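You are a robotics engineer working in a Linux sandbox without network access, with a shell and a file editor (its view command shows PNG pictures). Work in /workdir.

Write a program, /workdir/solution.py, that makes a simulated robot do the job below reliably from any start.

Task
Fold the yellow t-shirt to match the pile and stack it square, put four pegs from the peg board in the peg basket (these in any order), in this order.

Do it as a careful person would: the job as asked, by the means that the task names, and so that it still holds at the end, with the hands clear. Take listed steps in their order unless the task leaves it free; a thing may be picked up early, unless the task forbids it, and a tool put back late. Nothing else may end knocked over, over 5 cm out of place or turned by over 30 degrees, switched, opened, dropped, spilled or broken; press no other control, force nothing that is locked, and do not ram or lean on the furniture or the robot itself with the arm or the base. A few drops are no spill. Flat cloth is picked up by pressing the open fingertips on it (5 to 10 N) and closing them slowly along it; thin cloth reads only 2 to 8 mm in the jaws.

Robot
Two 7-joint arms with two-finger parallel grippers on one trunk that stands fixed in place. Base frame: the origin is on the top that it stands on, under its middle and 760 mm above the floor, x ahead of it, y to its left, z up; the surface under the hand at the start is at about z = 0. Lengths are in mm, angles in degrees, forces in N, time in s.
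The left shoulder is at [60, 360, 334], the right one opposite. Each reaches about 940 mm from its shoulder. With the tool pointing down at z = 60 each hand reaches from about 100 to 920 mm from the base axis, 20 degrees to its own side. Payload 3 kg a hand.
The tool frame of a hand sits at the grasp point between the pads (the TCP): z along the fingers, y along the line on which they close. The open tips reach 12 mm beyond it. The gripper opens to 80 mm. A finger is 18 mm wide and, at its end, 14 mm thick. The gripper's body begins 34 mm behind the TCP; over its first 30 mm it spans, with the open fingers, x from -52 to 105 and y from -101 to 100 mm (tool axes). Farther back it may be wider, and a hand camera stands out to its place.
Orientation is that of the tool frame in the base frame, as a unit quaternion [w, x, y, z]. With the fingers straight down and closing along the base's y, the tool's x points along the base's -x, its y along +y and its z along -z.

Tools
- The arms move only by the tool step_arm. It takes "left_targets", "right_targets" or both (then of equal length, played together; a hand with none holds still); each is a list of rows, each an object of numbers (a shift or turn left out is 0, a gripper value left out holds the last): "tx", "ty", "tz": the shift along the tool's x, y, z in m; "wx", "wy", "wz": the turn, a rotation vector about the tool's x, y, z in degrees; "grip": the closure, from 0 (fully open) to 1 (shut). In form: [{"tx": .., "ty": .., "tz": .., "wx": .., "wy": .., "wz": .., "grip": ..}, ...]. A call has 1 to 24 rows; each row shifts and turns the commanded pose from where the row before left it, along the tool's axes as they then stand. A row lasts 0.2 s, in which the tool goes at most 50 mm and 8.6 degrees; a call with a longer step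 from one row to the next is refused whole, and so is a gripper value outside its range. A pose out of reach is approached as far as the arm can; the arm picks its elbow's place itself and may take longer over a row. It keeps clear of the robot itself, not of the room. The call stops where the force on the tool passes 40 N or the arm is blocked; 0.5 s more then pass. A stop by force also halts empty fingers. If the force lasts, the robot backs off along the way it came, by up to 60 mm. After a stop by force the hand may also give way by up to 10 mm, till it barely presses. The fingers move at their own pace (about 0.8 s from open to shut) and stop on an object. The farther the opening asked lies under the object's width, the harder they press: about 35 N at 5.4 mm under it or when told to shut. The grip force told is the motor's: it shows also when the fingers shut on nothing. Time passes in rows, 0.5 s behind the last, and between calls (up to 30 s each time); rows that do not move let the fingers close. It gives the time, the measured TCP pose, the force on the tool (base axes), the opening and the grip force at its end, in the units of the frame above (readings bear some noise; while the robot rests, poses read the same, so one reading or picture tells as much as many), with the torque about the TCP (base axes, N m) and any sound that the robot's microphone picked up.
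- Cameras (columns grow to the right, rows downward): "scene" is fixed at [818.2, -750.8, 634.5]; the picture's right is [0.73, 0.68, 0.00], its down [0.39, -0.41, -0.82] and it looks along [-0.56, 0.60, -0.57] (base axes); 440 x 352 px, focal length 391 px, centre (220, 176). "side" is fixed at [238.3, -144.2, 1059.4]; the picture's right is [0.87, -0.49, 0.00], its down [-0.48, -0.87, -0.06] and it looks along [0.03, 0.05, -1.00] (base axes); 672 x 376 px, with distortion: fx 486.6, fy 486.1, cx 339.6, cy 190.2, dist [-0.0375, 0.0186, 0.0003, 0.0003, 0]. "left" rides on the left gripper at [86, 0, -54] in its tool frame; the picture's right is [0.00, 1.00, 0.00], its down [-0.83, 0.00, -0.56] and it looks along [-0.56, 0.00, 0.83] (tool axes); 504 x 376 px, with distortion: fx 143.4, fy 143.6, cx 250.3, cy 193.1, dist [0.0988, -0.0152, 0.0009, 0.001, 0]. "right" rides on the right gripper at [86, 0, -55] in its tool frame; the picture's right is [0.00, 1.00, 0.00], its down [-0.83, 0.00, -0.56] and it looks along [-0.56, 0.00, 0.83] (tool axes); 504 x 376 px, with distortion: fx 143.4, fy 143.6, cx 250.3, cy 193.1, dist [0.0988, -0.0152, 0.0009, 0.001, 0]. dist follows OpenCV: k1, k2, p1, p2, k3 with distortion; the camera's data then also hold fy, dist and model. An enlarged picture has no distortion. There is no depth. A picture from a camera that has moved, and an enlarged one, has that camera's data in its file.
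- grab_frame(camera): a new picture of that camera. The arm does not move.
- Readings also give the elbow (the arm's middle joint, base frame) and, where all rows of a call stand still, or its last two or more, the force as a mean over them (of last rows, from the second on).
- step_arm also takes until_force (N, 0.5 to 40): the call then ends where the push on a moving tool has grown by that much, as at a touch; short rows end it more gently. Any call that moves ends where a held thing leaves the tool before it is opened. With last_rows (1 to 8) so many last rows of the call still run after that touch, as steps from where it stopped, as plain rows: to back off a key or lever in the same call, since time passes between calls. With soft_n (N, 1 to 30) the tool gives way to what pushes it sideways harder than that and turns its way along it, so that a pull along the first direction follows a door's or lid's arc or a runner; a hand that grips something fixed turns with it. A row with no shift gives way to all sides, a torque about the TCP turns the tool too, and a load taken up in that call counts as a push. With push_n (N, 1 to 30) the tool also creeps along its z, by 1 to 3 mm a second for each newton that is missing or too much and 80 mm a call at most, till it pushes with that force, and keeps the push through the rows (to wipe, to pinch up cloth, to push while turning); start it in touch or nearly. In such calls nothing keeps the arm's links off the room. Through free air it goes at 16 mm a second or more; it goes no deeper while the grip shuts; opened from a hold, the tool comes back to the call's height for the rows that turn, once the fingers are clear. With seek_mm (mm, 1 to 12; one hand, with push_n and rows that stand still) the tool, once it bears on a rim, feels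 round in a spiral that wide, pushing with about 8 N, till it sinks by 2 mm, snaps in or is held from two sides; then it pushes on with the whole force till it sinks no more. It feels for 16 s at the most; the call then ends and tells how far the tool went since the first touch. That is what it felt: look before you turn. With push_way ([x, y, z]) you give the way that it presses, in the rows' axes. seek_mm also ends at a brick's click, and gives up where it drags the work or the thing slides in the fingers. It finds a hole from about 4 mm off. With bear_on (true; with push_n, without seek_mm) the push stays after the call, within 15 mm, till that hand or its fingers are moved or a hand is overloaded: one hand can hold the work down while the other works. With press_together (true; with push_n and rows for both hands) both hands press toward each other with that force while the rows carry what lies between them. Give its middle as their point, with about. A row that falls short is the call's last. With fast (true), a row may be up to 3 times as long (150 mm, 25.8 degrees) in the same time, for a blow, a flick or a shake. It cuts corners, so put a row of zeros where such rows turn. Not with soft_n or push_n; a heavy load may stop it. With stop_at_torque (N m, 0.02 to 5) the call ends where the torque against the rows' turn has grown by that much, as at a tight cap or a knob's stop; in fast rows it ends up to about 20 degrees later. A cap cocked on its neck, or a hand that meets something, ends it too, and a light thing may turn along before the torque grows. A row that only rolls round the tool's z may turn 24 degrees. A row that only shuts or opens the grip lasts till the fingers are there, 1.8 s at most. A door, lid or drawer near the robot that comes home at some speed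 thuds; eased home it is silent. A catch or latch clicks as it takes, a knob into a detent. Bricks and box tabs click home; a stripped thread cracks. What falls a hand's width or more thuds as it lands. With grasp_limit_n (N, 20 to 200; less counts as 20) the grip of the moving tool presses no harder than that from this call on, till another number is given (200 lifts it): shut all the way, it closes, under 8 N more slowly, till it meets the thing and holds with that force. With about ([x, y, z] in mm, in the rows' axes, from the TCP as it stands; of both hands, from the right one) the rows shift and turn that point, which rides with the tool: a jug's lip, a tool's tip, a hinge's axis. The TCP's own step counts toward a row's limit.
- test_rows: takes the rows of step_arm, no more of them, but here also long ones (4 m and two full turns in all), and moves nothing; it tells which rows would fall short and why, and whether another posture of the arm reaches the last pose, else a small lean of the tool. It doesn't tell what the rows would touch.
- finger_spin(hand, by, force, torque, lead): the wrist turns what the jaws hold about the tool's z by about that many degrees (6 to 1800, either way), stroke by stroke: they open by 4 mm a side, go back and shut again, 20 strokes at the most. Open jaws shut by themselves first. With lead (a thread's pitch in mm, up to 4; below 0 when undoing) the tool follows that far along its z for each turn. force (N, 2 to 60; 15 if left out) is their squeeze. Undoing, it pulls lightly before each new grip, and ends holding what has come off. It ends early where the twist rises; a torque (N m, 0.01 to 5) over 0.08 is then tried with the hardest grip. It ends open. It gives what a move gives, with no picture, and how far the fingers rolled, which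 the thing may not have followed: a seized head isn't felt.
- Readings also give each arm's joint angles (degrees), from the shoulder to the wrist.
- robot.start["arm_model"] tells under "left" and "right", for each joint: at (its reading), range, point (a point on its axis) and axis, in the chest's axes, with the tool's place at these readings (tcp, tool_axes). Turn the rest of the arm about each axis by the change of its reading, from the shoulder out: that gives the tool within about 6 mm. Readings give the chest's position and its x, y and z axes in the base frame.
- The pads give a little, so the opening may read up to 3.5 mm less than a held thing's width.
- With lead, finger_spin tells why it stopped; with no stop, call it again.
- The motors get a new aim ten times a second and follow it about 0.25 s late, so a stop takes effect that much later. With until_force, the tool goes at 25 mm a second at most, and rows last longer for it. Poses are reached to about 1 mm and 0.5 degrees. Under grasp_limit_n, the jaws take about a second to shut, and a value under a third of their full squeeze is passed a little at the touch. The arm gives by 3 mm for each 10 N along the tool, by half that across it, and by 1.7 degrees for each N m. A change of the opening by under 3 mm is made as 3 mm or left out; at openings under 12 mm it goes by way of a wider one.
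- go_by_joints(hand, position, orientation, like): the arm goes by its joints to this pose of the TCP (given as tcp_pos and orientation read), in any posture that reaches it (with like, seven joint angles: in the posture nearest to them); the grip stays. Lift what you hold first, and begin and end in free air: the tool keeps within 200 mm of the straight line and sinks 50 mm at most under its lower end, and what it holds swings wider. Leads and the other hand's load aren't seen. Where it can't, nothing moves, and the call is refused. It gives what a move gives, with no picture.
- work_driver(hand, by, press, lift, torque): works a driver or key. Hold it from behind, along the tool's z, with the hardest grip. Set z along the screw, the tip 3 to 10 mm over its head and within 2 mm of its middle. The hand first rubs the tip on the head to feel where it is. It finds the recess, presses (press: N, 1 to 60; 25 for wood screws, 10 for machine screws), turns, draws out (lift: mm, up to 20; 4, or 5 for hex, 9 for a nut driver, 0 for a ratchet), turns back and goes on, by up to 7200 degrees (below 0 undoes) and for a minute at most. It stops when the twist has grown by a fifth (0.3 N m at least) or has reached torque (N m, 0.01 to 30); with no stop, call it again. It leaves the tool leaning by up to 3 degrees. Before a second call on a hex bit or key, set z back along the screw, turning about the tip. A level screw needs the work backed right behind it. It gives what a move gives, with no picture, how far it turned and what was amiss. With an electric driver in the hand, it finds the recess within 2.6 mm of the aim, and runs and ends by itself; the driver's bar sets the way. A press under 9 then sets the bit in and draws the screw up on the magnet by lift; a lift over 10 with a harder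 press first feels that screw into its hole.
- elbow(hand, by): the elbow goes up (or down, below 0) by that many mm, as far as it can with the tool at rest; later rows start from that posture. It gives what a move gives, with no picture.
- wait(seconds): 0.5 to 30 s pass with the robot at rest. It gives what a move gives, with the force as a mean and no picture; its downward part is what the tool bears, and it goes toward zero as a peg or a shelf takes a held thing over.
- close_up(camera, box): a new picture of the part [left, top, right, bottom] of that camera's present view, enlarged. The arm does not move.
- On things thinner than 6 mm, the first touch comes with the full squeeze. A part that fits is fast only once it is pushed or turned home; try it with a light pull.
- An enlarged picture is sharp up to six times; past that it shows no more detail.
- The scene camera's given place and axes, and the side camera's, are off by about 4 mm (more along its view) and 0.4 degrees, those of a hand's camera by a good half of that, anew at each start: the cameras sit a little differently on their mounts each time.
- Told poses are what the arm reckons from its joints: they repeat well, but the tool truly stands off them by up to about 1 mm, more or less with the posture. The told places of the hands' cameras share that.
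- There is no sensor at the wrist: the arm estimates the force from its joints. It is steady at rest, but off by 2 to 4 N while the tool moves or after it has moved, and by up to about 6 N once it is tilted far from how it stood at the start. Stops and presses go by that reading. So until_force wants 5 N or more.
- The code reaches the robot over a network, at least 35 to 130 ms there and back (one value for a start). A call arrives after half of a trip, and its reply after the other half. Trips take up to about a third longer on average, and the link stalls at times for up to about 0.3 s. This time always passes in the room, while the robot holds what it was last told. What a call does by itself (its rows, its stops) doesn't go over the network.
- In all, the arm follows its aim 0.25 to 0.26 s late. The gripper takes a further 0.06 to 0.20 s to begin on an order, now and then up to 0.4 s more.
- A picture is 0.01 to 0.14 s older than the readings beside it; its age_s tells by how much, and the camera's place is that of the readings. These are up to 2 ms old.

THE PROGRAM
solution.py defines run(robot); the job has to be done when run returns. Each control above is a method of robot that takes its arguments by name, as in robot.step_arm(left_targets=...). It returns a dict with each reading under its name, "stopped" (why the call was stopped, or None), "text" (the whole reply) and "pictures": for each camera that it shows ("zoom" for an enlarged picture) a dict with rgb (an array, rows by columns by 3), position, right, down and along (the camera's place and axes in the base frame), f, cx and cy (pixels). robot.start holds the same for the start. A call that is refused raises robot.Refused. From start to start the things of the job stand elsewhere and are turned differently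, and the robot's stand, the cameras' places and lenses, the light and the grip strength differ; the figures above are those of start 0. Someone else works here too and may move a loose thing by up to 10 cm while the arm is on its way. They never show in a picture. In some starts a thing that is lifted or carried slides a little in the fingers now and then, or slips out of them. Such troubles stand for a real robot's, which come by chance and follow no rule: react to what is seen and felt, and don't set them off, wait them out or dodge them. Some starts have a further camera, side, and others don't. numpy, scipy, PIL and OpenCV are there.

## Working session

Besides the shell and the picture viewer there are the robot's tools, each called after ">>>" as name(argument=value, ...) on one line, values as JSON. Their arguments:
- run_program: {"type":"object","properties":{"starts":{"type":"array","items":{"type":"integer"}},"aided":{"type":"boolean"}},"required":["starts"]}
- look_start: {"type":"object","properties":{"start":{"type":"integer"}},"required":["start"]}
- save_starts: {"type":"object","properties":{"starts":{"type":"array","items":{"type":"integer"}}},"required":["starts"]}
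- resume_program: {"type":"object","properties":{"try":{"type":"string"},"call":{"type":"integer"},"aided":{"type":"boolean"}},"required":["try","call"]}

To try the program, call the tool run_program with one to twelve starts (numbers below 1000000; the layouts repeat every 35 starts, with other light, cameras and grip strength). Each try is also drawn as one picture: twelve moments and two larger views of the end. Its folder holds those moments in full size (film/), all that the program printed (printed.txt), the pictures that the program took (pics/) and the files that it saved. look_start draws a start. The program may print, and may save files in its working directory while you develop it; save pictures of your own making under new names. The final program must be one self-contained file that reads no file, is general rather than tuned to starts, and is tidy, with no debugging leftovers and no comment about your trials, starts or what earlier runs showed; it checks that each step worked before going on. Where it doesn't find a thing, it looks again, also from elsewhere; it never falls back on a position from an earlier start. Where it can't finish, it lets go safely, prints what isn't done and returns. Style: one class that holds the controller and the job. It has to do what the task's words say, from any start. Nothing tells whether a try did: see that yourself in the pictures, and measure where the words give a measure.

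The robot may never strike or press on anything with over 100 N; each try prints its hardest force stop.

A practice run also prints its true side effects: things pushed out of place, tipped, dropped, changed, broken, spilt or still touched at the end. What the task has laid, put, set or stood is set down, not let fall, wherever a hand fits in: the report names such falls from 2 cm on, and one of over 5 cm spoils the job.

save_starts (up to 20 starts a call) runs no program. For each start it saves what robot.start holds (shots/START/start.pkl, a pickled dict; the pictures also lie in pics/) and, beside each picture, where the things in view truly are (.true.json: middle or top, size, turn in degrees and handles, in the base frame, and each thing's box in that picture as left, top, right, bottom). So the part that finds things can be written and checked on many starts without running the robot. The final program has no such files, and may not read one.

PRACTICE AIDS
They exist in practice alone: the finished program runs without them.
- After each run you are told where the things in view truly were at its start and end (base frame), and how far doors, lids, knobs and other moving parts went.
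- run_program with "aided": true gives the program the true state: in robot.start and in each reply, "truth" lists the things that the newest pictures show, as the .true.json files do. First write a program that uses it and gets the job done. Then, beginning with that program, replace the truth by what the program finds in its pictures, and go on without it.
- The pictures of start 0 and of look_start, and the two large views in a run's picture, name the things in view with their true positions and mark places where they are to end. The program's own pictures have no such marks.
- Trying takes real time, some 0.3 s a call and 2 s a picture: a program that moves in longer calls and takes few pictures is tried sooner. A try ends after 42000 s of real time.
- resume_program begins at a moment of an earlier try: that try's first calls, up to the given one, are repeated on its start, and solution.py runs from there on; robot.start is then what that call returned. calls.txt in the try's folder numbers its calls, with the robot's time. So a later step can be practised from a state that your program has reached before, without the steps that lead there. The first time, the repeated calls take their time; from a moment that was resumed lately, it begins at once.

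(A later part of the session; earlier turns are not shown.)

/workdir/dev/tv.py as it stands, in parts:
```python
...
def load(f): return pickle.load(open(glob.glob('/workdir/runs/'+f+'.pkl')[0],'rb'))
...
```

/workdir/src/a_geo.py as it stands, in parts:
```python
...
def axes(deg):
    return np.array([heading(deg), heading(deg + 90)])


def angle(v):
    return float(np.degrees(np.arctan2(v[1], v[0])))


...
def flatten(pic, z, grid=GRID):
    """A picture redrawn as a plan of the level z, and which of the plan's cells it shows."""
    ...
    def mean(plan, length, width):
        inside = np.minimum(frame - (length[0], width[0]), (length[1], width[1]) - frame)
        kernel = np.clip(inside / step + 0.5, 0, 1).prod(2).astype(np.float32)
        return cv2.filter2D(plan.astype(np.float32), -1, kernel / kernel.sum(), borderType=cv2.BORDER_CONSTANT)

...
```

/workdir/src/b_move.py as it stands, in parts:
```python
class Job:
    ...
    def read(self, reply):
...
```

```bash
cd /workdir; cat src/d_pegs.py; cat dev/v13.py; cat dev/key.py
```

```text
    # The pegs

    def view_pegs(self, over):
        """A picture taken by the right hand with its camera over a place."""
        self.clear(right=dict(pos=at(over + (-40, 70), 330), yaw=90, lean=(0, -20), gap=34))
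        return self.photo('right', box(over - (130, 0), 270, 250))

    def free_table(self, grid):
        """The cells of a plan where a peg could lie outside the basket."""
        outside = (abs((grid - self.basket[0]) @ axes(self.basket[1]).T) > BASKET_HALF + 13).any(2)
        return outside & (grid[..., 0] < self.edge - 20)

    def locate_basket(self, near):
        """Finds the basket from right above it; gives that picture."""
        for shift in (0, 0), (0, 0), (0, 0), (-60, 100), (0, -100), (-120, 0):
            pic = self.view_pegs(near + shift)
            found = find_basket(pic, near + shift, 150, np.arange(0, 180, 4), self.edge)
            self.note('basket', found, self.thing('peg basket'))
            if found and norm(found[0] - near - shift) < 35:
                self.basket = found
                return pic
            near = found[0] if found else near
        raise RuntimeError('the basket is not found')

    def loose_pegs(self, pic):
        """The pegs outside the basket, looked for in that picture and then from other places."""
        for over in None, (400, -330), (430, -130), (430, -500):
            middle = self.basket[0] - (130, 0) if over is None else np.array(over) - (100, 0)
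            pic = pic if over is None else self.view_pegs(np.array(over))
            grid = patch(middle, 250, CELL)
            pegs = find_pegs(pic, grid, self.free_table(grid), np.arange(0, 180, 5))
            self.note('pegs', pegs)
            self.keep('pegs', pic)
            pegs = [peg[1:] for peg in pegs if sum(norm(peg[1] - spot) < 20 for _, spot in self.missed) < 6]
            if pegs:
                return pegs
        return []

    def plan_grasp(self, middle, direction, hands=HANDS):
        """The best way to take a peg: hand, spot, yaw, lean, opening, and whether it suits the basket as it is held."""
        plans = []
        for hand, flip, skew, offset in itertools.product(hands, (0, 180), (0, -25, 25, -45, 45), (0, -14, 14, -26, 26)):
            yaw = wrap(direction + flip + skew, -SIDE[hand] * 90)
            pos = at(middle + offset * heading(direction), 25)
            failures = sum(tried == hand and norm(spot - middle) < 20 for tried, spot in self.missed)
            for pitch, roll in itertools.product(range(-35, 36, 5), (0, -9, 9)):
                lean = (pitch, roll) @ axes(yaw)
                body = pos + BODY @ attitude(yaw, lean).T
                over_basket = (abs((body[:, :2] - self.basket[0]) @ axes(self.basket[1]).T) < BASKET_HALF + 12).all(1)
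                faults = (strain(hand, pos, lean), (32 + 22 * over_basket - body[:, 2]).max(),
                          95 - norm(body[:, :2] - SHOULDER['right'], axis=1).min(),
                          abs(wrap(yaw - angle(middle - SHOULDER[hand]))) - 150, abs(yaw + SIDE[hand] * 90) - 150)
                direct = hand == 'right' and pitch == 0 and abs(offset) < 20 and not skew
                cost = (10 * np.maximum(faults, 0).sum() + 30 * (not direct) + 50 * failures + abs(roll)
                        + (abs(pitch) + abs(offset) + 2 * abs(skew)) / 3 + abs(yaw + SIDE[hand] * 90) / 30)
                plans.append((cost, hand, pos[:2], yaw, lean, 34 + 0.6 * abs(skew), direct))
        self.note('plan', *min(plans, key=lambda plan: plan[0]))
        return min(plans, key=lambda plan: plan[0])[1:]

    def take_peg(self, middle, direction):
        """Looks at a peg from close by, grips it and lifts it; gives the plan by which it was taken."""
        hand, spot, yaw, lean, gap, _ = self.plan_grasp(middle, direction, VARY('hands', HANDS))
        trial = hand, middle
        try:
            aside = dict(right=dict(pos=np.array([560, -470, 480]), yaw=80)) if hand == 'left' else {}
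            if aside:
                self.clear(**aside)
            self.clear(**aside, **{hand: dict(pos=self.above(hand, spot, 135), yaw=yaw, lean=lean, gap=gap)})
            pic, grid = self.photo(hand, box(middle, 110, 110)), patch(middle, 110, 1.0)
            pegs = find_pegs(pic, grid, self.free_table(grid), direction + np.arange(-21, 22, 3))
            self.note('close', pegs, self.nearest_peg(middle))
            self.keep('close', pic)
            pegs = [peg[1:] for peg in pegs if norm(peg[1] - middle) < 22]
            if not pegs:
                raise RuntimeError('the peg is not where it was seen')
            hand, spot, yaw, lean, gap, _ = plan = self.plan_grasp(*pegs[0], [hand])
            self.travel({hand: dict(pos=self.above(hand, spot, 135), yaw=yaw, lean=lean, gap=gap)})
            self.go(*({hand: dict(pos=at(spot, z), lean=lean), 'speed': speed} for z, speed in ((70, 200), (44, 70))))
            if self.go({hand: dict(pos=at(spot, 14), lean=lean), 'speed': 12}, until_force=5):
                if self.tcp(hand)[2] > 34:
                    raise RuntimeError('a finger has landed on something')
                self.go(self.shifted([hand], (0, 0, 1), 50))
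            self.set_jaws([hand], 0)
            if not 9 < self.opening(hand) < 21:
                raise RuntimeError('the peg is not in the jaws')
        except RuntimeError:
            self.missed.append(trial)
            raise
        self.go(self.shifted([hand], (0, 0, 50), 150))
        return plan

    def set_down(self, hand, spot, yaw, lean, start, floor):
        """Lowers the held peg until it touches, and lets go of it."""
        self.go({hand: dict(pos=at(spot, 90), yaw=yaw, lean=lean), 'speed': 250},
                {hand: dict(pos=at(spot, start), lean=lean), 'speed': 100})
        if self.opening(hand) < 5:
            raise RuntimeError('the peg has slipped')
        self.go({hand: dict(pos=at(spot, floor + 10), lean=lean), 'speed': 20}, until_force=5)
        self.note('set down', self.tcp(hand))
        self.go(self.shifted([hand], (0, 0, 1), 50), {hand: dict(gap=26)})
        self.go(self.shifted([hand], (0, 0, 60), 150))

    def put_in_basket(self, count):
        """Lays the held peg in the basket: two side by side, then two across them."""
        def slot():
            way = self.basket[1] + 90 * (count % 4 > 1)
            spot = self.basket[0] + (20 if count % 2 else -20) * heading(way + 90)
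            return spot, wrap(way, 60, 180)

        spot, yaw = slot()
        self.go(dict(right=dict(pos=self.above('right', self.tcp('right'), 95)), speed=250),
                dict(right=dict(pos=at(self.basket[0], 120), yaw=yaw), speed=300))
        pic = self.photo('right', box(self.basket[0], 200, 200))
        found = find_basket(pic, self.basket[0], 20, self.basket[1] + np.arange(-8, 9, 2), self.edge)
        self.note('recheck', found, self.thing('peg basket'))
        self.keep('recheck', pic)
        if found and norm(found[0] - self.basket[0]) < 14:
            self.basket = found
        else:
            self.go(dict(right=dict(pos=at(self.basket[0] + (-40, 70), 330), yaw=90, lean=(0, -20)), speed=300))
            found = find_basket(self.photo('right', box(self.basket[0], 250, 250)), self.basket[0], 130,
                                np.arange(0, 180, 4), self.edge)
            if not found:
                raise RuntimeError('the basket is not where it was seen')
            self.basket = found
        self.set_down('right', *slot(), (0, 0), 66, 5)

    def open_spot(self):
        """A bare place on the table that both hands reach with ease."""
        cost = norm(GRID - (400, -40), axis=2) + 20 * np.maximum(75 - self.room, 0) + 1e4 * (X > self.edge - 70)
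        return GRID.reshape(-1, 2)[cost.argmin()]

    def drop_peg(self):
        """After a failed step, sets down a peg that is still held."""
        for hand in HANDS:
            if self.holds(hand) and self.tcp(hand)[2] > 60:
                self.go(self.shifted([hand], (0, 0, max(95 - self.tcp(hand)[2], 1)), 150))
                self.set_down(hand, self.open_spot(), self.yaw[hand], self.lean[hand], 45, 0)
            elif self.shut[hand]:
                self.set_jaws([hand], 26)

    def basket_pegs(self):
        """Puts the pegs in the basket, first moving into the open those that lie too near the arm. Gives the count."""
        image, seen = flatten(self.overhead((360, -100), 560, 300, 480), 5)
        warm, blue, _ = tones(image, seen)
        self.map_things(grow(warm | blue, 2, -4, 2))
        right_side = GRID[self.things & (Y < -190) & (X > 400)]
        near = right_side.mean(0) if len(right_side) else np.array([450.0, -330.0])
        count, moved = 0, None
        for _ in range(24):
            try:
                if not moved:
                    pegs = self.loose_pegs(self.locate_basket(near))
                    near = self.basket[0]
                    if not pegs:
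                        break
                peg, moved = moved or max(pegs, key=lambda peg: norm(peg[0] - SHOULDER['right'])), None
                hand, spot, yaw, lean, _, direct = self.take_peg(*peg)
                if direct:
                    self.put_in_basket(count)
                    count += 1
                    if count == 4:
                        break
                else:
                    place = self.open_spot()
                    self.set_down(hand, place, yaw, lean, 40, 0)
                    moved = place + peg[0] - spot, yaw
            except RuntimeError:
                self.blame()
                self.drop_peg()
        return count

    def run(self):
        """Does the two steps in their order and leaves the hands clear; prints what is not done."""
        try:
            if not self.fold_shirt():
                print('Not done: the shirt does not lie neatly on the pile.')
        except RuntimeError as trouble:
            print(f'Not done: the shirt is not stacked ({trouble}).')
        try:
            count = self.basket_pegs() if self.edge else 0
            if count < 4:
                print(f'Not done: only {count} of the four pegs were set down in the basket.')
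        except RuntimeError as trouble:
            print(f'Not done: the pegs are not all in the basket ({trouble}).')
        try:
            self.clear()
        except RuntimeError as trouble:
            print(f'Not done: the hands are not parked ({trouble}).')


def run(robot):
    Job(robot).run()
def variant(st):
    R=('right',)
    v={0:{},1:dict(land=75),2:dict(land=105,hands=R),33:dict(gap=30),8:dict(u=24,v=12),15:dict(draw=35,hands=R),16:dict(low=28,hands=R),19:dict(land=75,loose=24),24:{},27:{},26:{},9:dict(hands=R)}[st]
    return dict(v,once=True,attempts=1,looks=9)
def main(j): j.run()
KEY = {(6655,3892):0,(5560,3978):1,(4828,4303):2,(5958,4755):3,(5554,4000):4,(5540,4480):5,(5354,4770):6,(5565,4172):7,(5980,4019):8,(5576,3986):9,(5560,3510):10,(6035,3387):11,(5674,3504):12,(5565,4361):13,(5573,3300):14,(5537,3963):15,(5491,4652):16,(5581,3605):17,(5299,4624):18,(5424,4027):19,(5893,4581):20,(5744,4000):21,(5497,4189):22,(4841,4038):23,(5576,4481):24,(5571,4023):25,(6212,4252):26,(5587,4617):27,(6020,4673):28,(4849,4803):29,(4844,3739):30,(4854,3889):31,(5780,4719):32,(5569,3618):33,(4847,3440):34,(6262,4219):35,(4846,4283):36,(5915,5090):37,(6641,4588):38,(6535,4043):39}
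```

```bash
cd /workdir; cat dev/hooks.py; ls runs; ls runs/* | head -80; cat mo2.py; cat tmp/mm.py; cat tmp/t9.py
```

```text
import time, pickle, traceback, sys
CHOICE = {}
def VARY(name, default): return CHOICE.get(name, default)
class Debug:
    t0 = time.time(); k = 0; truth = None; shown = (None, None, None); pic = None
    def saw(s, reply): s.truth = reply.get('truth'); s.pic = reply['pictures']['zoom']
    def show(s, *a): s.shown = a
    def blame(s):
        e = sys.exc_info(); s.note('TROUBLE', str(e[1]), '>'.join(f.name for f in traceback.extract_tb(e[2])))
    def note(s, *a):
        r = s.reading
        f = lambda v: ' '.join('%.0f' % x for x in v)
        def nice(x):
            if isinstance(x, dict): return {k: nice(v) for k, v in x.items()}
            if isinstance(x, (list, tuple)): return [nice(v) for v in x]
            if isinstance(x, (np.ndarray, float, np.generic)): return np.round(x, 2 if np.max(np.abs(x*1.0)) < 2 else 1).tolist() if not isinstance(x, np.bool_) else bool(x)
            return x
        with open('log.txt', 'a') as o:
            if a[0] == 'step':
                goals = a[-1]; fr = sys._getframe(1)
                while fr.f_code.co_name in ('play', 'go', 'travel', 'repose', 'set_jaws'): fr = fr.f_back
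                print('[%4.0f|%5.1f]' % (time.time()-s.t0, r['time_s']), fr.f_code.co_name, *[x for x in a[1:-1] if x != {'fast': True} and x != {}], *['%s %s (%s) F %s w%.1f g%.0f j%d/%d' % (h[0].upper(), f(r[h+'_tcp_pos']), f(np.array(goals[h])-r[h+'_tcp_pos']), f(r[h+'_ft_force']), r[h+'_gripper_width'], r[h+'_grip_force'], *r[h+'_joint angles'][1:3]) for h in goals], file=o)
                std = tuple(k+':' for k in r)
                extra = [l for l in r['text'].split('\n') if l.strip() and not l.startswith(std) and not l.startswith(('chest', 'truth', 'stops so far'))]
                if extra or r['stopped']: print('      ', r['stopped'], str(extra)[:400], file=o)
                with open('joints.txt', 'a') as j: print(r['time_s'], r['left_joint angles'], r['right_joint angles'], file=j)
            else: print('   ', *[nice(x) for x in a], file=o)
    def thing(s, name):
        for t in s.truth or []:
            if t['name'].startswith(name) and 'centre' in t: return {k: v for k, v in t.items() if k not in ('name', 'box')}
    def nearest_peg(s, p):
        T = [t for t in s.truth or [] if t['name'] == 'peg' and 'centre' in t]
        if T: t = min(T, key=lambda t: norm(p-t['centre'][:2])); return t['centre'], t['yaw']
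    def keep(s, name, pic=None, image=None, mask=None, marks=(), **more):
        if pic is None and image is None: pic, image, mask = s.shown
        pic = pic or s.pic
        s.k += 1; name = '%02d_%s' % (s.k, name)
        pickle.dump(dict(pic=pic, truth=s.truth, mask=None if mask is None else np.packbits(mask), marks=marks, time=s.reading['time_s'], edge=s.edge, things=None if s.things is None else np.packbits(s.things), state=(s.newer, s.hem_lays, s.turned, s.shunned, s.mid), basket=s.basket, pose=dict(s.pose), **more), open(name+'.pkl', 'wb'))
        t = s.thing('yellow'); s.note('keep', name, *([t['own_corners'], t['neck'], t['lies_open'], t['top_z']] if t and 'peg' not in name and 'close' not in name and 'rech' not in name else []))
        if image is None:
            cv2.imwrite(name+'.jpg', pic['rgb'][:, :, ::-1]); return
        im = np.ascontiguousarray(np.clip(image, 0, 255).astype(np.uint8)[:, :, ::-1])
        px = lambda p: tuple(int(round(v)) for v in (np.array(p[:2])-ORIGIN)/CELL)
        if mask is not None: cv2.drawContours(im, cv2.findContours(mask.astype(np.uint8), 0, 1)[0], -1, (255, 0, 255), 1)
        if t:
            for p, c in zip(t['own_corners']+[t['neck']], [(0,0,255),(0,0,255),(0,255,0),(0,255,0),(255,255,255)]): cv2.circle(im, px(p), 3, c, -1)
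        for i, p in enumerate(marks): cv2.drawMarker(im, px(p), (255, 0, 0), i % 2, 12, 2)
        ys = GRID[mask][:, 1] if mask is not None and mask.any() else np.zeros(1)
        top = int(np.clip((1200-600-ys.mean())/2-160, 0, 280))
        cv2.imwrite(name+'.jpg', im[::-1][top:top+320, 50:360])
    def zoom(s, name, c, r=260):
        if DRY: return
        pic = s.robot.start['pictures']['scene']; P = np.array(c, float)+r*np.array([[x, y, z*.8] for x in (-1, 1) for y in (-.7, .7) for z in (-1, 1)]); uv = project(pic, P)
        h, w = pic['rgb'].shape[:2]; lo = np.clip(np.nanmin(uv, 0), 1, [w-50, h-50]); hi = np.clip(np.nanmax(uv, 0), lo+40, [w-1, h-1])
        try: s.saw(s.robot.close_up(camera='scene', box=[int(v) for v in (*lo, *hi)])); s.keep(name, s.pic)
        except s.robot.Refused as e: s.note(str(e))
    def spy(s, name, pile):
        if DRY: return
        if name == 'over': s.keep(name+'L', s.photo('left', [at(pile+[x, y], z) for x in (-200, 200) for y in (-150, 150) for z in (0, 300)]))
        s.zoom(name, [*pile, 250 if name == 'over' else 90], 270 if name == 'over' else 150)
    def portrait(s, pile, way):
        s.note('TRUE', s.thing('yellow'), s.thing('folded blue'))
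        if DRY: return
        try:
            s.clear(left=dict(pos=at(pile+[120, -190], 170), yaw=-125, lean=(0, 0), gap=70)); s.keep('oblique', s.photo('left', [at(pile+[x, y], z) for x in (-130, 130) for y in (-130, 130) for z in (0, 90)]))
            s.clear(left=dict(pos=np.array([420, 480, 520]), yaw=-90)); s.zoom('final', [*pile, 60], 140)
        except RuntimeError: s.blame()
DRY = False
002_start1
004_start0
005_start0
005_start1
005_start4
005_start6
006_start0
006_start1
006_start10
006_start15
006_start19
006_start2
006_start20
006_start23
006_start28
006_start30
006_start4
006_start9
007_start0
007_start1
007_start10
007_start2
007_start21
007_start24
007_start26
007_start31
007_start4
007_start9
008_start0
008_start1
008_start10
008_start2
008_start21
008_start24
008_start26
008_start3
008_start31
008_start4
008_start6
008_start9
009_start0
009_start1
009_start15
009_start16
009_start18
009_start19
009_start2
009_start24
009_start25
009_start27
009_start3
009_start8
010_start0
010_start15
010_start16
010_start2
010_start21
010_start23
010_start24
010_start26
010_start30
010_start31
010_start4
010_start9
011_start0
011_start1
011_start15
011_start16
011_start18
011_start19
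011_start2
011_start24
011_start25
011_start27
011_start3
011_start8
012_start0
012_start11
012_start12
012_start2
012_start20
012_start24
012_start25
012_start27
012_start33
012_start34
012_start4
012_start9
013_start0
013_start1
013_start15
013_start16
013_start19
013_start2
013_start24
013_start26
013_start27
013_start33
013_start8
013_start9
runs/002_start1:
pics

runs/004_start0:
calls.txt
film
film.png
hang_right.pkl
hang_right.png
hang_right_z.pkl
hang_right_z.png
hang_scene.pkl
hang_scene.png
pics
pile.pkl
pile.png
pile_z.pkl
pile_z.png
printed.txt
shirt_z.pkl
shirt_z.png
solution.py

runs/005_start0:
a0_above.pkl
a0_above.png
a1_pinch.pkl
a1_pinch.png
a2_hang.pkl
a2_hang.png
a3_shaken.pkl
a3_shaken.png
calls.txt
film
film.png
pics
printed.txt
solution.py

runs/005_start1:
a0_above.pkl
a0_above.png
a1_pinch.pkl
a1_pinch.png
a2_hang.pkl
a2_hang.png
a3_shaken.pkl
a3_shaken.png
calls.txt
film
film.png
pics
printed.txt
solution.py

runs/005_start4:
a0_above.pkl
a0_above.png
a1_pinch.pkl
a1_pinch.png
a2_hang.pkl
a2_hang.png
a3_shaken.pkl
a3_shaken.png
calls.txt
film
film.png
pics
printed.txt
solution.py

runs/005_start6:
a0_above.pkl
a0_above.png
a1_pinch.pkl
a1_pinch.png
a2_hang.pkl
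a2_hang.png
a3_shaken.pkl
a3_shaken.png
import sys,glob,cv2,numpy as np,os
# usage: mo2.py run scale pattern starts...   one row a start
run,sc,pat=sys.argv[1],float(sys.argv[2]),sys.argv[3].split(','); rows=[]
for s in sys.argv[4:]:
    ims=[]
    for f in sorted(glob.glob(f'runs/{run}_start{s}/[0-9]*.jpg')):
        n=os.path.basename(f)[:-4]
        if not any(n[3:].startswith(p) for p in pat): continue
        im=cv2.imread(f); im=cv2.resize(im,None,fx=sc*320/im.shape[0],fy=sc*320/im.shape[0],interpolation=cv2.INTER_AREA); cv2.putText(im,f'{s} {n}',(3,12),0,.45,(0,255,0),1); ims.append(im)
    if ims: rows.append(np.hstack(ims))
w=max(r.shape[1] for r in rows)
cv2.imwrite('tmp/o.jpg',np.vstack([cv2.copyMakeBorder(r,0,0,0,w-r.shape[1],0) for r in rows]))
import sys,cv2,numpy as np
W=int(sys.argv[1]); n=int(sys.argv[2]); fs=sys.argv[3:]
ims=[]
for f in fs:
    im=cv2.imread(f); H=int(W*0.75)
    s=min(W/im.shape[1],H/im.shape[0]); im=cv2.resize(im,None,fx=s,fy=s,interpolation=cv2.INTER_AREA)
    c=np.zeros((H,W,3),np.uint8); c[:im.shape[0],:im.shape[1]]=im[:H,:W]
    cv2.putText(c,f.split('start')[-1][:-4],(3,14),0,0.5,(255,255,255),1); ims.append(c)
while len(ims)%n: ims.append(np.zeros_like(ims[0]))
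cv2.imwrite('tmp/o.jpg',np.vstack([np.hstack(ims[i:i+n]) for i in range(0,len(ims),n)]))
import sys,glob,pickle,numpy as np,cv2
exec(open('/workdir/src/a_geo.py').read())
ims=[]
fs=sorted(glob.glob('runs/013_start*/01_survey.pkl'))+[f'runs/012_start{s}/01_survey.pkl' for s in (4,11,12,20,25,34)]
for f in fs:
    d=pickle.load(open(f,'rb')); im,seen=flatten(d['pic'],5); warm,blue,hue=tones(im,seen)
    t=[t for t in d['truth'] if t['name'].startswith('yellow')][0]
    heap=min(parts(grow(warm,-8,8),8000),key=lambda p:norm(GRID[p].mean(0)-t['centre'][:2]))
    th=np.unpackbits(d['things'])[:X.size].reshape(X.shape)>0
    bright=im.max(2); table=np.median(im[seen&(bright<=np.percentile(bright[seen],25))],0)+8
    L=np.log(cv2.GaussianBlur(im,(0,0),1.2)/(table/table.mean())**0.7+4)
    a,b=L[...,0]-L[...,1],L[...,1]-L[...,2]
    c=np.full((250,250,3),255,np.uint8)
    for m,col in ((grow(th&warm,-2)&(Y>0),(255,0,0)),(grow(th&warm,-2)&(Y<0),(0,0,255)),(grow(heap,-3)&warm,(0,160,0))):
        x=np.clip(a[m]*400+20,0,249).astype(int); y=np.clip(249-b[m]*130,0,249).astype(int); c[y,x]=col
    for v in (0.5,1,1.5): c[int(249-v*130),:8]=0
    for v in (0,.2,.4): c[-8:,int(v*400+20)]=0
    c[0]=c[:,0]=0
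    cv2.putText(c,f.split('/')[1],(3,12),0,.45,(0,0,0),1); ims.append(c)
cv2.imwrite('tmp/o.png',np.vstack([np.hstack(ims[i:i+6]) for i in range(0,18,6)]))
```

```bash
cd /workdir; cat tmp/dry9.py; cat tmp/t7.py; cat dev/fake.py | head -120; cat tmp/t5.py
```

```text
import sys,os,pickle,glob,json,numpy as np,cv2
sys.path[:0]=['/workdir','/workdir/dev']; os.chdir('/workdir/tmp/dry')
from fake import Fake; import solution as S; from solution import *
S.DRY=True
def poly(P):
    m=np.zeros(GRID.shape[:2],np.uint8); cv2.fillPoly(m,[np.round((np.array(P)-ORIGIN)/CELL).astype(np.int32)],1); return m>0
half=[(0,155),(260,155),(237,181),(310,236),(390,130),(420,55)]
for run,pile in (('008_start9',((320,387),-17)),('008_start1',((394,300),15)),('008_start26',((395,399),-24)),('008_start4',((369,343),31)),('009_start19',((387,273),-10))):
    st=int(run[9:]); d=pickle.load(open(f'/workdir/runs/{run}/01_survey.pkl','rb'))
    r=Fake(st,lambda s,c:(d['pic'],d['truth'])); j=Job(r); j.keep=lambda *a,**k:None; j.survey(); print('==',st,j.edge,j.lane)
    m=j.look(); r.taut=440; j.shake(m,None); j.look(); r.taut=1e9; print('spread',r.r['time_s'])
    j.turn(np.array([340,j.mid+140]),np.array([350,j.mid-140])); j.look(); print('turn',r.r['time_s'],j.ends)
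    j.lay_by_hem(j.ends[1],j.ends[0]); j.look(); print('lay',r.r['time_s'],j.ends)
    j.lay_by_hem(*j.ends); j.look(); print('lay2',r.r['time_s'],j.ends)
    e=j.ends; j.turn(*j.ends); j.look(); print('turn2',r.r['time_s'],j.ends)
    way=angle(e[0]-e[1])-90; o=np.mean(e,0)-12*heading(way); m=poly([o+(v,u)@axes(way) for v,u in half]+[o+(v,-u)@axes(way) for v,u in half[::-1]])
    U=(GRID-o)@heading(way+90); ms=[m&(U<93),m&(abs(U)<93)]
    def look(z=0): j.overhead((360,j.mid),560,300,300); return ms.pop(0)
    j.look=look
    for h in HANDS: m=j.fold_side(h,m,o,way)
    print('flips',r.r['time_s']); j.lift_strip(m,way); j.lay_on_pile(np.array(pile[0],float),pile[1]); j.overhead(pile[0],480,230,230); print('stack',r.r['time_s'])
    j.take_back(np.array(pile[0],float),pile[1]); j.recover(); j.clear(); j.toss(m)
import sys,glob,pickle,re,ast,json,numpy as np,cv2
exec(open('/workdir/src/a_geo.py').read())
run=sys.argv[1]
def M(d): return np.unpackbits(d['mask'])[:X.size].reshape(X.shape)>0
for s in sys.argv[2:]:
    fs=sorted(glob.glob(f'runs/{run}_start{s}/*_flip.pkl')+glob.glob(f'runs/{run}_start{s}/*_strip.pkl'))
    if not fs: continue
    log=open(f'runs/{run}_start{s}/log.txt').read().split('_pile ')[0]
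    sh=ast.literal_eval(re.findall(r"look red .*?(\{'hem.*?\})",log)[-1]); hem,way=np.array(sh['hem']),sh['way']
    print('==',s,{k:sh[k] for k in ('way','length','width','skew')})
    for f in fs:
        d=pickle.load(open(f,'rb')); m=M(d); t=[t for t in d['truth'] if t['name'].startswith('yellow')][0]
        W=np.arange(-280,281,2.); V=[15,100,200,300,350,385]
        w=window(m,hem,way,np.array(V,float),W)
        F=lambda p:((np.array(p[:2])-hem)@axes(way).T).round().astype(int).tolist()
        print(' ',f[-12:-4],'L',[int(W[r].max()) if r.any() else 0 for r in w],'R',[int(W[r].min()) if r.any() else 0 for r in w],'neck',F(t['neck']),'corn',[F(p) for p in t['own_corners']],'marks',[F(p) for p in d['marks']])
"""dry run: kinematic fake robot, checks row limits, reach and rough clearance"""
import sys, os, pickle, numpy as np, traceback
sys.path.insert(0,'/workdir/dev'); import kin
from scipy.spatial.transform import Rotation as Rot
class Refused(Exception): pass
def balls(h,q):
    p,R,pts,ax=kin.fk(h,q); B=[]
    def seg(a,b,r,tag,n=6):
        for t in np.linspace(0,1,n): B.append((*(a+(b-a)*t),r,tag))
    seg(pts[0]-[0,0,300],pts[0],75,0); seg(pts[0]-ax[1]*60,pts[0]+ax[1]*60,62,0,3)
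    seg(pts[0],pts[3],62,1); seg(pts[3],pts[4],55,2); seg(pts[4],p-R[:,2]*210,48,3,3); seg(p-R[:,2]*270,p-R[:,2]*120,47,3,4)
    seg(p+R@[-10,-68,-70],p+R@[-10,68,-70],38,4); seg(p+R@[50,0,-70],p+R@[78,0,-62],27,4,2)
    return np.array(B)
def where():
    return '>'.join(f.name for f in traceback.extract_stack() if f.name not in ('<module>','go','play','step_arm','where','check','run','travel'))
class Fake:
    Refused=Refused
    def __init__(s, start, pics=None):
        s.start=pickle.load(open(f'/workdir/shots/{start}/start.pkl','rb')); s.r=dict(s.start); s.pics=pics; s.q={h:np.array(s.r[h+'_joint angles']) for h in ('left','right')}; s.said=set()
    def check(s):
        A,B=balls('left',s.q['left']),balls('right',s.q['right']); out=[]
        D=np.linalg.norm(A[:,None,:3]-B[None,:,:3],axis=2)-A[:,None,3]-B[None,:,3]; i,j=np.unravel_index(D.argmin(),D.shape)
        out.append((D.min(),'arms L%d R%d'%(A[i,4],B[j,4])))
        for n,X in (('L',A),('R',B)):
            out.append(((np.hypot(X[:,0],X[:,1])-X[:,3]-25).min(),n+' pole'))
            a,b=X[X[:,4]<=1],X[X[:,4]>=3]; out.append(((np.linalg.norm(a[:,None,:3]-b[None,:,:3],axis=2)-a[:,None,3]-b[None,:,3]).min(),n+' self'))
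        return min(out)
    def step_arm(s, **k):
        r=dict(s.r); S={}; worst=(1e9,); bad=None
        for h in ('left','right'):
            if k.get(h+'_targets'):
                w,x,y,z=r[h+'_orientation']; S[h]=[np.array(r[h+'_tcp_pos']),Rot.from_quat([x,y,z,w]).as_matrix()]; n=len(k[h+'_targets']); assert n<=24
        for i in range(n):
            for h in S:
                row=k[h+'_targets'][i]; p,R=S[h]
                t=np.array([row.get(a,0) for a in ('tx','ty','tz')])*1000; w=np.array([row.get(a,0) for a in ('wx','wy','wz')]); m=3 if k.get('fast') else 1
                assert np.linalg.norm(t)<=50*m and np.linalg.norm(w)<=8.6*m,(t,w)
                assert not (k.get('fast') and 'push_n' in k)
                p=p+R@t; R=R@Rot.from_rotvec(w,degrees=True).as_matrix(); q=s.q[h].copy(); q[0]+=q[2]*.3*np.cos(np.radians(q[1])); q[2]*=.7; s.q[h],e=kin.ik(h,p,R,q,margin=1); S[h]=[p,R]
                if e>3 and (not bad or e>bad[0]): bad=(e.round(),h,p.round(),s.q[h].round())
                if 'grip' in row: r[h+'_gripper_width']=max(4,80*(1-row['grip'])); r[h+'_grip_force']=33*(row['grip']>.9)
            c=s.check()
            if c[0]<worst[0]: worst=(*c,[S[h][0].round() for h in S])
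            if 'until_force' in k and len(S)==2 and np.linalg.norm(S['left'][0]-S['right'][0])>getattr(s,'taut',1e9): r['stopped']='as was asked'; break
        else: r['stopped']=None
        if bad: print('REACH',where(),*bad)
        if worst[0]<25: print('CLOSE',where(),round(worst[0]),*worst[1:])
        for h,(p,R) in S.items():
            if 'push_n' in k: p=np.r_[p[:2],15]
            x,y,z,w=Rot.from_matrix(R).as_quat(); r[h+'_tcp_pos']=p; r[h+'_orientation']=[w,x,y,z]; r[h+'_joint angles']=s.q[h].round()
        r['time_s']+=n*0.2+0.65+2.5*('push_n' in k); r['text']=''; s.r=r; return r
    def go_by_joints(s,hand,position,orientation,like):
        w,x,y,z=orientation; s.q[hand],e=kin.ik(hand,np.array(position),Rot.from_quat([x,y,z,w]).as_matrix(),like); print('JOINTS',where(),hand,np.round(position),s.q[hand].round(),round(e))
        s.r=dict(s.r,**{hand+'_tcp_pos':position,hand+'_orientation':orientation,hand+'_joint angles':s.q[hand]}); return s.r
    def wait(s,seconds): s.r=dict(s.r,time_s=s.r['time_s']+seconds); return s.r
    def close_up(s,camera,box):
        p,t=s.pics(s,camera); return dict(pictures={'zoom':p,camera:p},truth=t)
    def grab_frame(s,camera): return s.close_up(camera,None)
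import cv2;cv2.setNumThreads(1)
import sys,glob,pickle,numpy as np
sys.path.insert(0,'/workdir')
exec(open('/workdir/src/a_geo.py').read())
if len(sys.argv)>2: exec(open(sys.argv[2]).read())
kind=sys.argv[1]
rows=[]
for f in [f for f in sorted(glob.glob(f'runs/012_start*/*_{kind}.pkl')) if int(f.split('/')[2][:2])<17]:
    d=pickle.load(open(f,'rb')); pic=d['pic']; b=d['basket']
    T=[t for t in d['truth'] or [] if t['name']=='peg' and 'centre' in t]
    T=[t for t in T if (abs((np.array(t['centre'][:2])-b[0])@axes(b[1]).T)>BASKET_HALF).any()]
    # point looked at
    h,w=pic['rgb'].shape[:2]
    ray=np.array(pic['along'])+np.array(pic['right'])*(w/2-pic['cx'])/pic['f']+np.array(pic['down'])*(h/2-pic['cy'])/pic['f']
    c=(np.array(pic['position'])-ray*pic['position'][2]/ray[2])[:2]
    hand='L' if norm(d['pose']['left'][0]-pic['position'])<130 else 'R'
    grid=patch(c,130,1.0) if kind=='close' else patch(c,280,2.0)
    free=(abs((grid-b[0])@axes(b[1]).T)>BASKET_HALF+13).any(2)&(grid[...,0]<d['edge']-20)
    P=find_pegs(pic,grid,free,np.arange(0,180,5),0.1)
    seen=flatten(pic,22,grid)[1]
    out=[]; used=set()
    for t in T:
        p=np.array(t['centre'][:2])
        if abs(p-c).max()>(75 if kind=='close' else 230): 
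            used|={i for i,q in enumerate(P) if norm(q[1]-p)<45}; continue
        m=[(i,q) for i,q in enumerate(P) if norm(q[1]-p)<22]
        if m:
            i,q=m[0]; used.add(i); e=(q[1]-p)@axes(t['yaw']).T
            rows.append((hand,q[0],*e,wrap(q[2]-t['yaw'],0,180),f))
        else: rows.append((hand,0,0,0,0,f))
    F=[q for i,q in enumerate(P) if i not in used and q[1][1]<-170]
    if F: rows.append(('F',F[0][0],*F[0][1],F[0][2],f))
for k in 'LRF':
    R=sorted([r for r in rows if r[0]==k],key=lambda r:r[1]*(-1 if k=='F' else 1))
    if not R: continue
    A=np.array([r[1:5] for r in R],float)
    print(k,len(R),'score pct',np.percentile(A[:,0],[0,10,50,90,100]).round(2), 'err p90/max' if k!='F' else '',np.percentile(abs(A[:,1:]),[90,100],axis=0).round(1).tolist() if k!='F' else '')
    last=None;n=0
    for r in R:
        s=r[-1].split('/')[1]
        if s!=last and n<6: print('   ',np.round(r[1:5],2).tolist(),r[-1]); n+=1
        last=s
```

```bash
cd /workdir; python3 mo2.py 013 0.8 flip,strip,stack,final 1 19 27 9; ls runs/013_start1
```

```text
01_survey.jpg
01_survey.pkl
02_spread.jpg
02_spread.pkl
03_hem.jpg
03_hem.pkl
04_pile.jpg
04_pile.pkl
05_flip.jpg
05_flip.pkl
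06_flip.jpg
06_flip.pkl
07_pegs.jpg
07_pegs.pkl
08_close.jpg
08_close.pkl
09_recheck.jpg
09_recheck.pkl
10_pegs.jpg
10_pegs.pkl
11_close.jpg
11_close.pkl
12_recheck.jpg
12_recheck.pkl
13_pegs.jpg
13_pegs.pkl
14_close.jpg
14_close.pkl
15_pegs.jpg
15_pegs.pkl
16_close.jpg
16_close.pkl
17_recheck.jpg
17_recheck.pkl
18_pegs.jpg
18_pegs.pkl
19_close.jpg
19_close.pkl
20_close.jpg
20_close.pkl
21_recheck.jpg
21_recheck.pkl
calls.txt
film
film.png
joints.txt
log.txt
pics
printed.txt
solution.py
```

View /workdir/tmp/o.jpg

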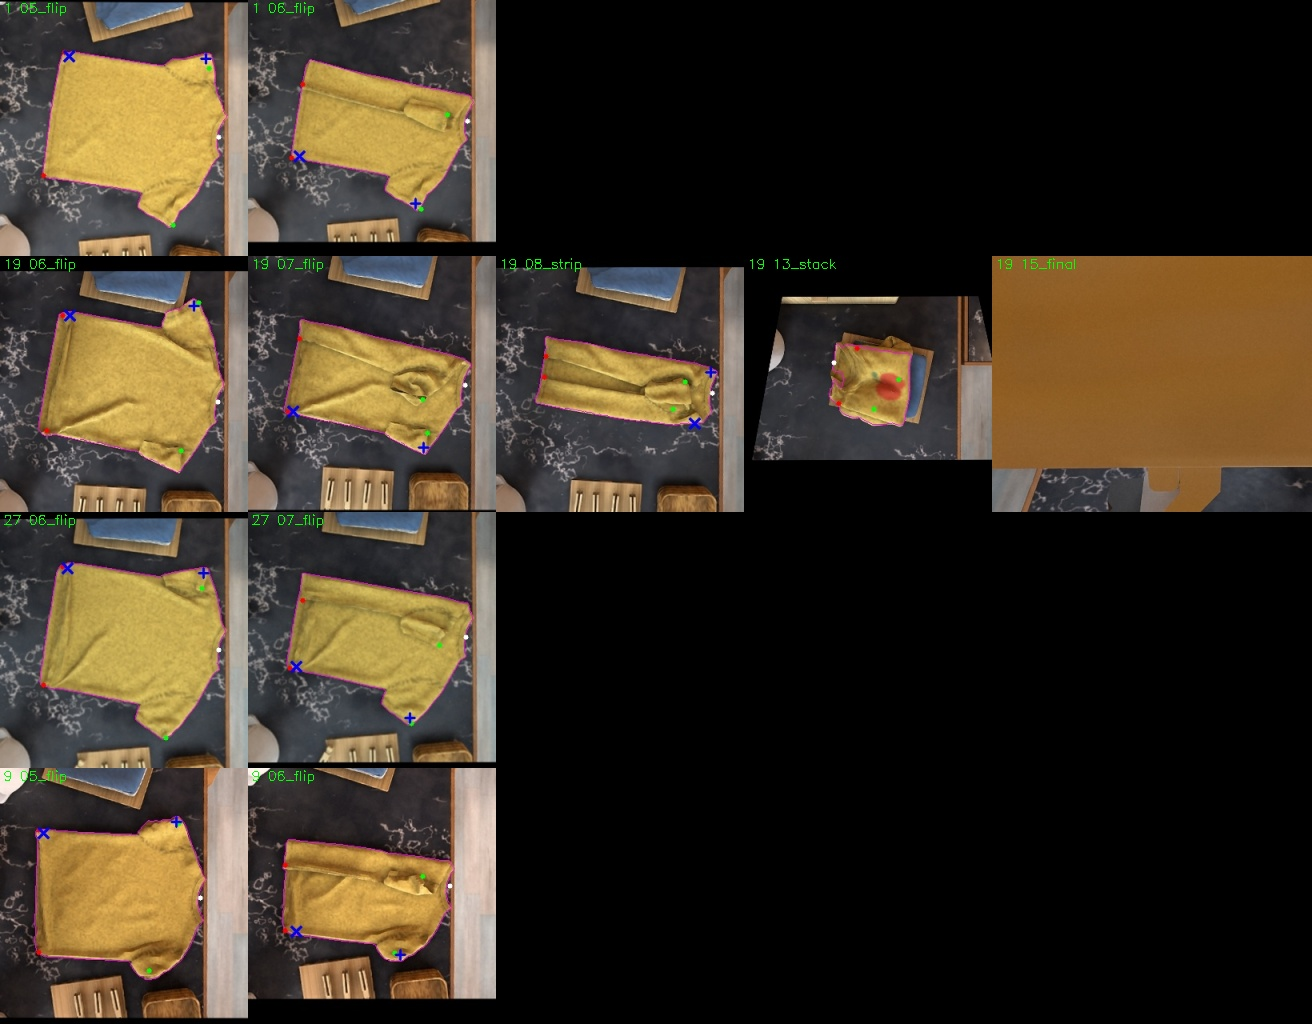

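```bash
cd /workdir; python3 mo2.py 013 0.75 strip,hang,over,down,stack,oblique 0 2 16 19; python3 tmp/t7.py 013 0 1 2 8 16 19 27 9; grep -h "   stack\|TRUE" runs/013_start*/log.txt | cut -c1-700
```

```text
== 0 {'way': 0.92, 'length': 433.9, 'width': 314.0, 'skew': 4}
  /06_flip L [150, 156, 154, 174, 190, 172] R [-158, -158, -160, -224, -232, -178] neck [433, 10] corn [[18, -143], [22, 143], [365, 148], [339, -230]] marks [[364, 180], [33, 145]]
  /07_flip L [84, 86, 88, 88, 84, 80] R [-148, -148, -152, -222, -206, -156] neck [430, 11] corn [[12, -133], [20, 6], [365, -25], [330, -227]] marks [[323, -221], [25, -141]]
  08_strip L [80, 88, 100, 110, 110, 108] R [-98, -88, -68, -52, -44, -40] neck [431, 42] corn [[16, -40], [24, 2], [367, 6], [316, 107]] marks [[375, 108], [423, -18]]
== 1 {'way': -7.7, 'length': 426.1, 'width': 320.0, 'skew': 8}
  /05_flip L [156, 158, 156, 178, 194, 186] R [-162, -162, -164, -228, -214, -160] neck [424, -2] corn [[4, -158], [13, 156], [377, 165], [341, -237]] marks [[367, 187], [27, 148]]
  /06_flip L [96, 86, 78, 68, 66, 64] R [-154, -156, -162, -226, -204, -156] neck [425, -4] corn [[3, -152], [7, 32], [375, 7], [340, -236]] marks [[326, -225], [23, -146]]
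== 2 {'way': -10.2, 'length': 431.1, 'width': 320.0, 'skew': 8}
  /06_flip L [156, 158, 158, 180, 196, 168] R [-162, -162, -164, -226, -218, -172] neck [429, 6] corn [[7, -161], [7, 147], [365, 154], [338, -232]] marks [[359, 186], [32, 150]]
  /07_flip L [90, 90, 90, 90, 88, 88] R [-156, -156, -160, -224, -212, -166] neck [428, 6] corn [[6, -156], [10, 29], [355, -46], [336, -232]] marks [[330, -224], [31, -149]]
  08_strip L [82, 84, 88, 90, 88, 88] R [-96, -88, -72, -68, -70, -68] neck [425, 8] corn [[6, -37], [11, 20], [354, -42], [329, 82]] marks [[406, 81], [416, -51]]
== 8 {'way': -10.1, 'length': 403.9, 'width': 320.0, 'skew': 8}
  /06_flip L [158, 158, 156, 188, 182, 112] R [-168, -162, -164, -242, -176, -104] neck [404, 6] corn [[21, -159], [23, 148], [330, 154], [316, -236]] marks [[332, 185], [28, 151]]
  /07_flip L [94, 94, 88, 84, 80, 80] R [-148, -150, -156, -238, -156, -84] neck [402, 5] corn [[14, -144], [-6, 34], [325, -45], [307, -234]] marks [[294, -225], [18, -144]]
  08_strip L [90, 96, 98, 98, 96, 96] R [-90, -82, -68, -60, -54, -50] neck [401, 23] corn [[6, -44], [-9, 25], [327, -22], [300, 52]] marks [[362, 99], [395, -31]]
== 16 {'way': -8.6, 'length': 438.2, 'width': 316.0, 'skew': 2}
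  /06_flip L [152, 158, 158, 228, 240, 184] R [-158, -156, -160, -226, -236, -172] neck [435, 2] corn [[29, -142], [17, 140], [347, 237], [345, -241]] marks [[337, 232], [40, 151]]
  /07_flip L [96, 84, 76, 70, 70, 66] R [-148, -150, -154, -228, -218, -156] neck [432, 2] corn [[22, -133], [9, 28], [340, -64], [337, -239]] marks [[326, -228], [29, -140]]
== 19 {'way': -10.8, 'length': 428.3, 'width': 312.0, 'skew': 0}
  /06_flip L [152, 156, 156, 220, 220, 166] R [-160, -158, -156, -172, -186, -160] neck [431, 3] corn [[24, -149], [9, 142], [337, 237], [364, -135]] marks [[328, 227], [27, 145]]
  /07_flip L [86, 86, 78, 74, 72, 68] R [-154, -152, -152, -170, -184, -148] neck [429, 2] corn [[7, -146], [0, 39], [332, -55], [360, -135]] marks [[357, -172], [18, -144]]
  08_strip L [72, 76, 74, 76, 78, 76] R [-94, -92, -94, -86, -82, -72] neck [426, 14] corn [[5, -28], [-2, 26], [336, -44], [354, 27]] marks [[412, 63], [395, -70]]
== 27 {'way': -9.2, 'length': 432.7, 'width': 318.0, 'skew': 6}
  /06_flip L [150, 158, 158, 178, 194, 174] R [-158, -160, -164, -230, -228, -170] neck [432, -1] corn [[14, -158], [13, 142], [366, 145], [337, -238]] marks [[363, 184], [27, 142]]
  /07_flip L [92, 92, 92, 90, 90, 86] R [-148, -152, -158, -228, -216, -160] neck [431, 0] corn [[7, -148], [11, 26], [368, -29], [330, -236]] marks [[323, -222], [24, -141]]
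== 9 {'way': -1.34, 'length': 412.8, 'width': 316.0, 'skew': 14}
  /05_flip L [160, 154, 152, 186, 200, 134] R [-154, -162, -164, -208, -176, -132] neck [411, -3] corn [[11, -150], [2, 157], [353, 181], [288, -188]] marks [[347, 184], [15, 150]]
  /06_flip L [88, 82, 72, 56, 52, 46] R [-146, -156, -166, -210, -176, -134] neck [414, -20] corn [[7, -142], [1, 22], [348, 2], [281, -191]] marks [[296, -195], [34, -142]]
    stack [-17.3, 4.6] -2.0 [215.9, 185.8] edges 24.6 out 22.8 red 2796.0
    TRUE {'centre': [345.0, 397.0, 65.0], 'corners': [[203.0, 334.0, 46.0], [380.0, 269.0, 47.0], [447.0, 485.0, 63.0], [229.0, 461.0, 44.0]], 'top_z': 95.0, 'own_corners': [[313.0, 345.0, 53.0], [305.0, 458.0, 56.0], [314.0, 345.0, 62.0], [371.0, 271.0, 40.0]], 'lies_open': 0.31, 'neck': [225.0, 377.0, 27.0]} {'centre': [347.0, 385.0, 41.0], 'size': [189.0, 229.0, 21.0], 'yaw': 81.0, 'tilt': 0, 'foot_top_z': [31.0, 52.0]}
    stack [-26.0, -11.5] 3.0 [191.1, 179.1] edges 47.3 out 8.6 red 3020.0
    TRUE {'centre': [394.0, 272.0, 70.0], 'corners': [[304.0, 180.0, 41.0], [455.0, 161.0, 66.0], [473.0, 369.0, 69.0], [294.0, 369.0, 80.0]], 'top_z': 104.0, 'own_corners': [[295.0, 218.0, 51.0], [342.0, 356.0, 55.0], [446.0, 278.0, 87.0], [383.0, 205.0, 73.0]], 'lies_open': 0.27, 'neck': [283.0, 320.0, 52.0]} {'centre': [406.0, 273.0, 41.0], 'size': [189.0, 229.0, 21.0], 'yaw': 79.0, 'tilt': 0, 'foot_top_z': [31.0, 52.0]}
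    stack [-15.1, -5.0] 1.5 [223.6, 158.7] edges 20.6 out 22.4 red 3208.0
    TRUE {'centre': [389.0, 300.0, 69.0], 'corners': [[253.0, 366.0, 45.0], [254.0, 238.0, 44.0], [480.0, 226.0, 74.0], [479.0, 395.0, 68.0]], 'top_z': 96.0, 'own_corners': [[338.0, 291.0, 58.0], [340.0, 346.0, 56.0], [338.0, 253.0, 77.0], [398.0, 210.0, 59.0]], 'lies_open': 0.26, 'neck': [261.0, 299.0, 33.0]} {'centre': [391.0, 307.0, 41.0], 'size': [189.0, 229.0, 21.0], 'yaw': 89.0, 'tilt': 0, 'foot_top_z': [31.0, 52.0]}
```

View /workdir/tmp/o.jpg

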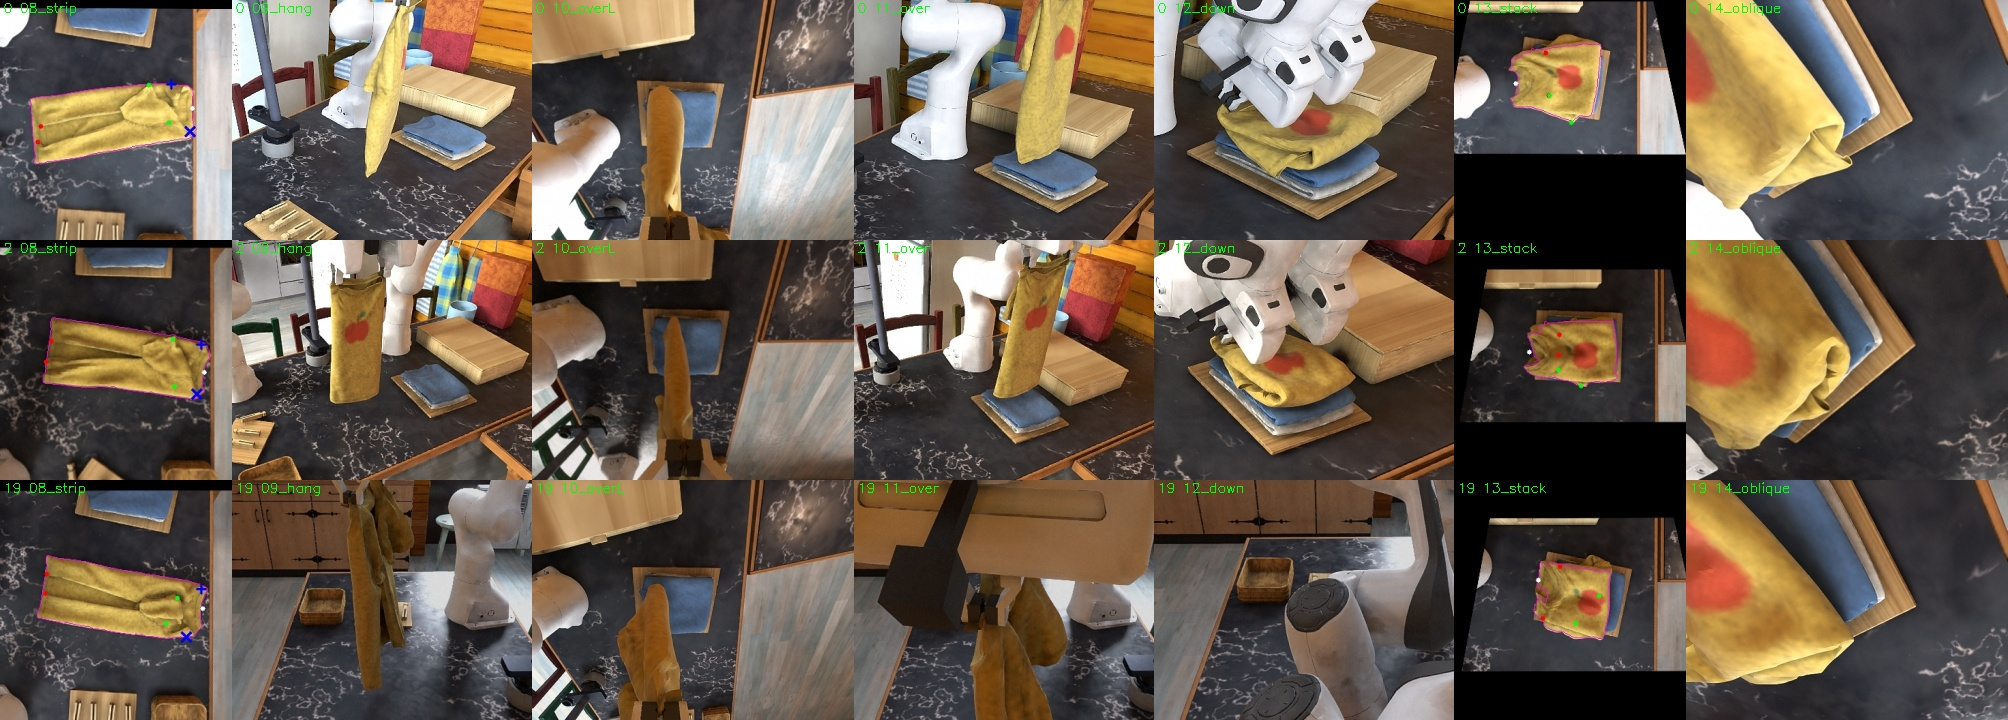

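```bash
cd /workdir; cat > tmp/t10.py <<'E'
import sys,glob,pickle,re,ast,numpy as np,cv2
exec(open('/workdir/src/a_geo.py').read())
# usage: t10.py pattern idx run:start ...   shoulder region, rectified, 1 mm/px
ims=[]
for a in sys.argv[3:]:
    run,s=a.split(':'); fs=sorted(glob.glob(f'runs/{run}_start{s}/*_{sys.argv[1]}.pkl'))
    if len(fs)<=int(sys.argv[2]): continue
    f=fs[int(sys.argv[2])]; d=pickle.load(open(f,'rb')); t=[t for t in d['truth'] if t['name'].startswith('yellow')][0]
    C=np.array(t['own_corners']); hem=C[:2,:2].mean(0); nk=np.array(t['neck'][:2]); way=angle(nk-hem)
    g=nk+np.dstack(np.meshgrid(np.arange(30,-220,-1.),np.arange(260,-260,-1.),indexing='ij'))@axes(way)
    im,_=flatten(d['pic'],8,g); im=np.ascontiguousarray(np.clip(im*200/np.percentile(im,97),0,255).astype(np.uint8)[...,::-1])
    for p in C[2:]:
        q=(p[:2]-nk)@axes(way).T; cv2.circle(im,(int(260-q[1]),int(30-q[0])),2,(255,0,0),-1); cv2.putText(im,'z%d'%p[2],(int(260-q[1])-10,int(30-q[0])-30),0,.4,(255,255,255),1)
    cv2.putText(im,a,(3,12),0,.45,(0,255,0),1); ims.append(im)
while len(ims)%3: ims.append(ims[0]*0)
cv2.imwrite('tmp/o.jpg',np.vstack([np.hstack(ims[i:i+3]) for i in range(0,len(ims),3)]))
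E
python3 tmp/t10.py flip 0 013:0 013:1 013:2 013:8 013:16 013:19 013:27 013:9 013:24 013:33 013:15 013:26
```

```text
(no output)
```

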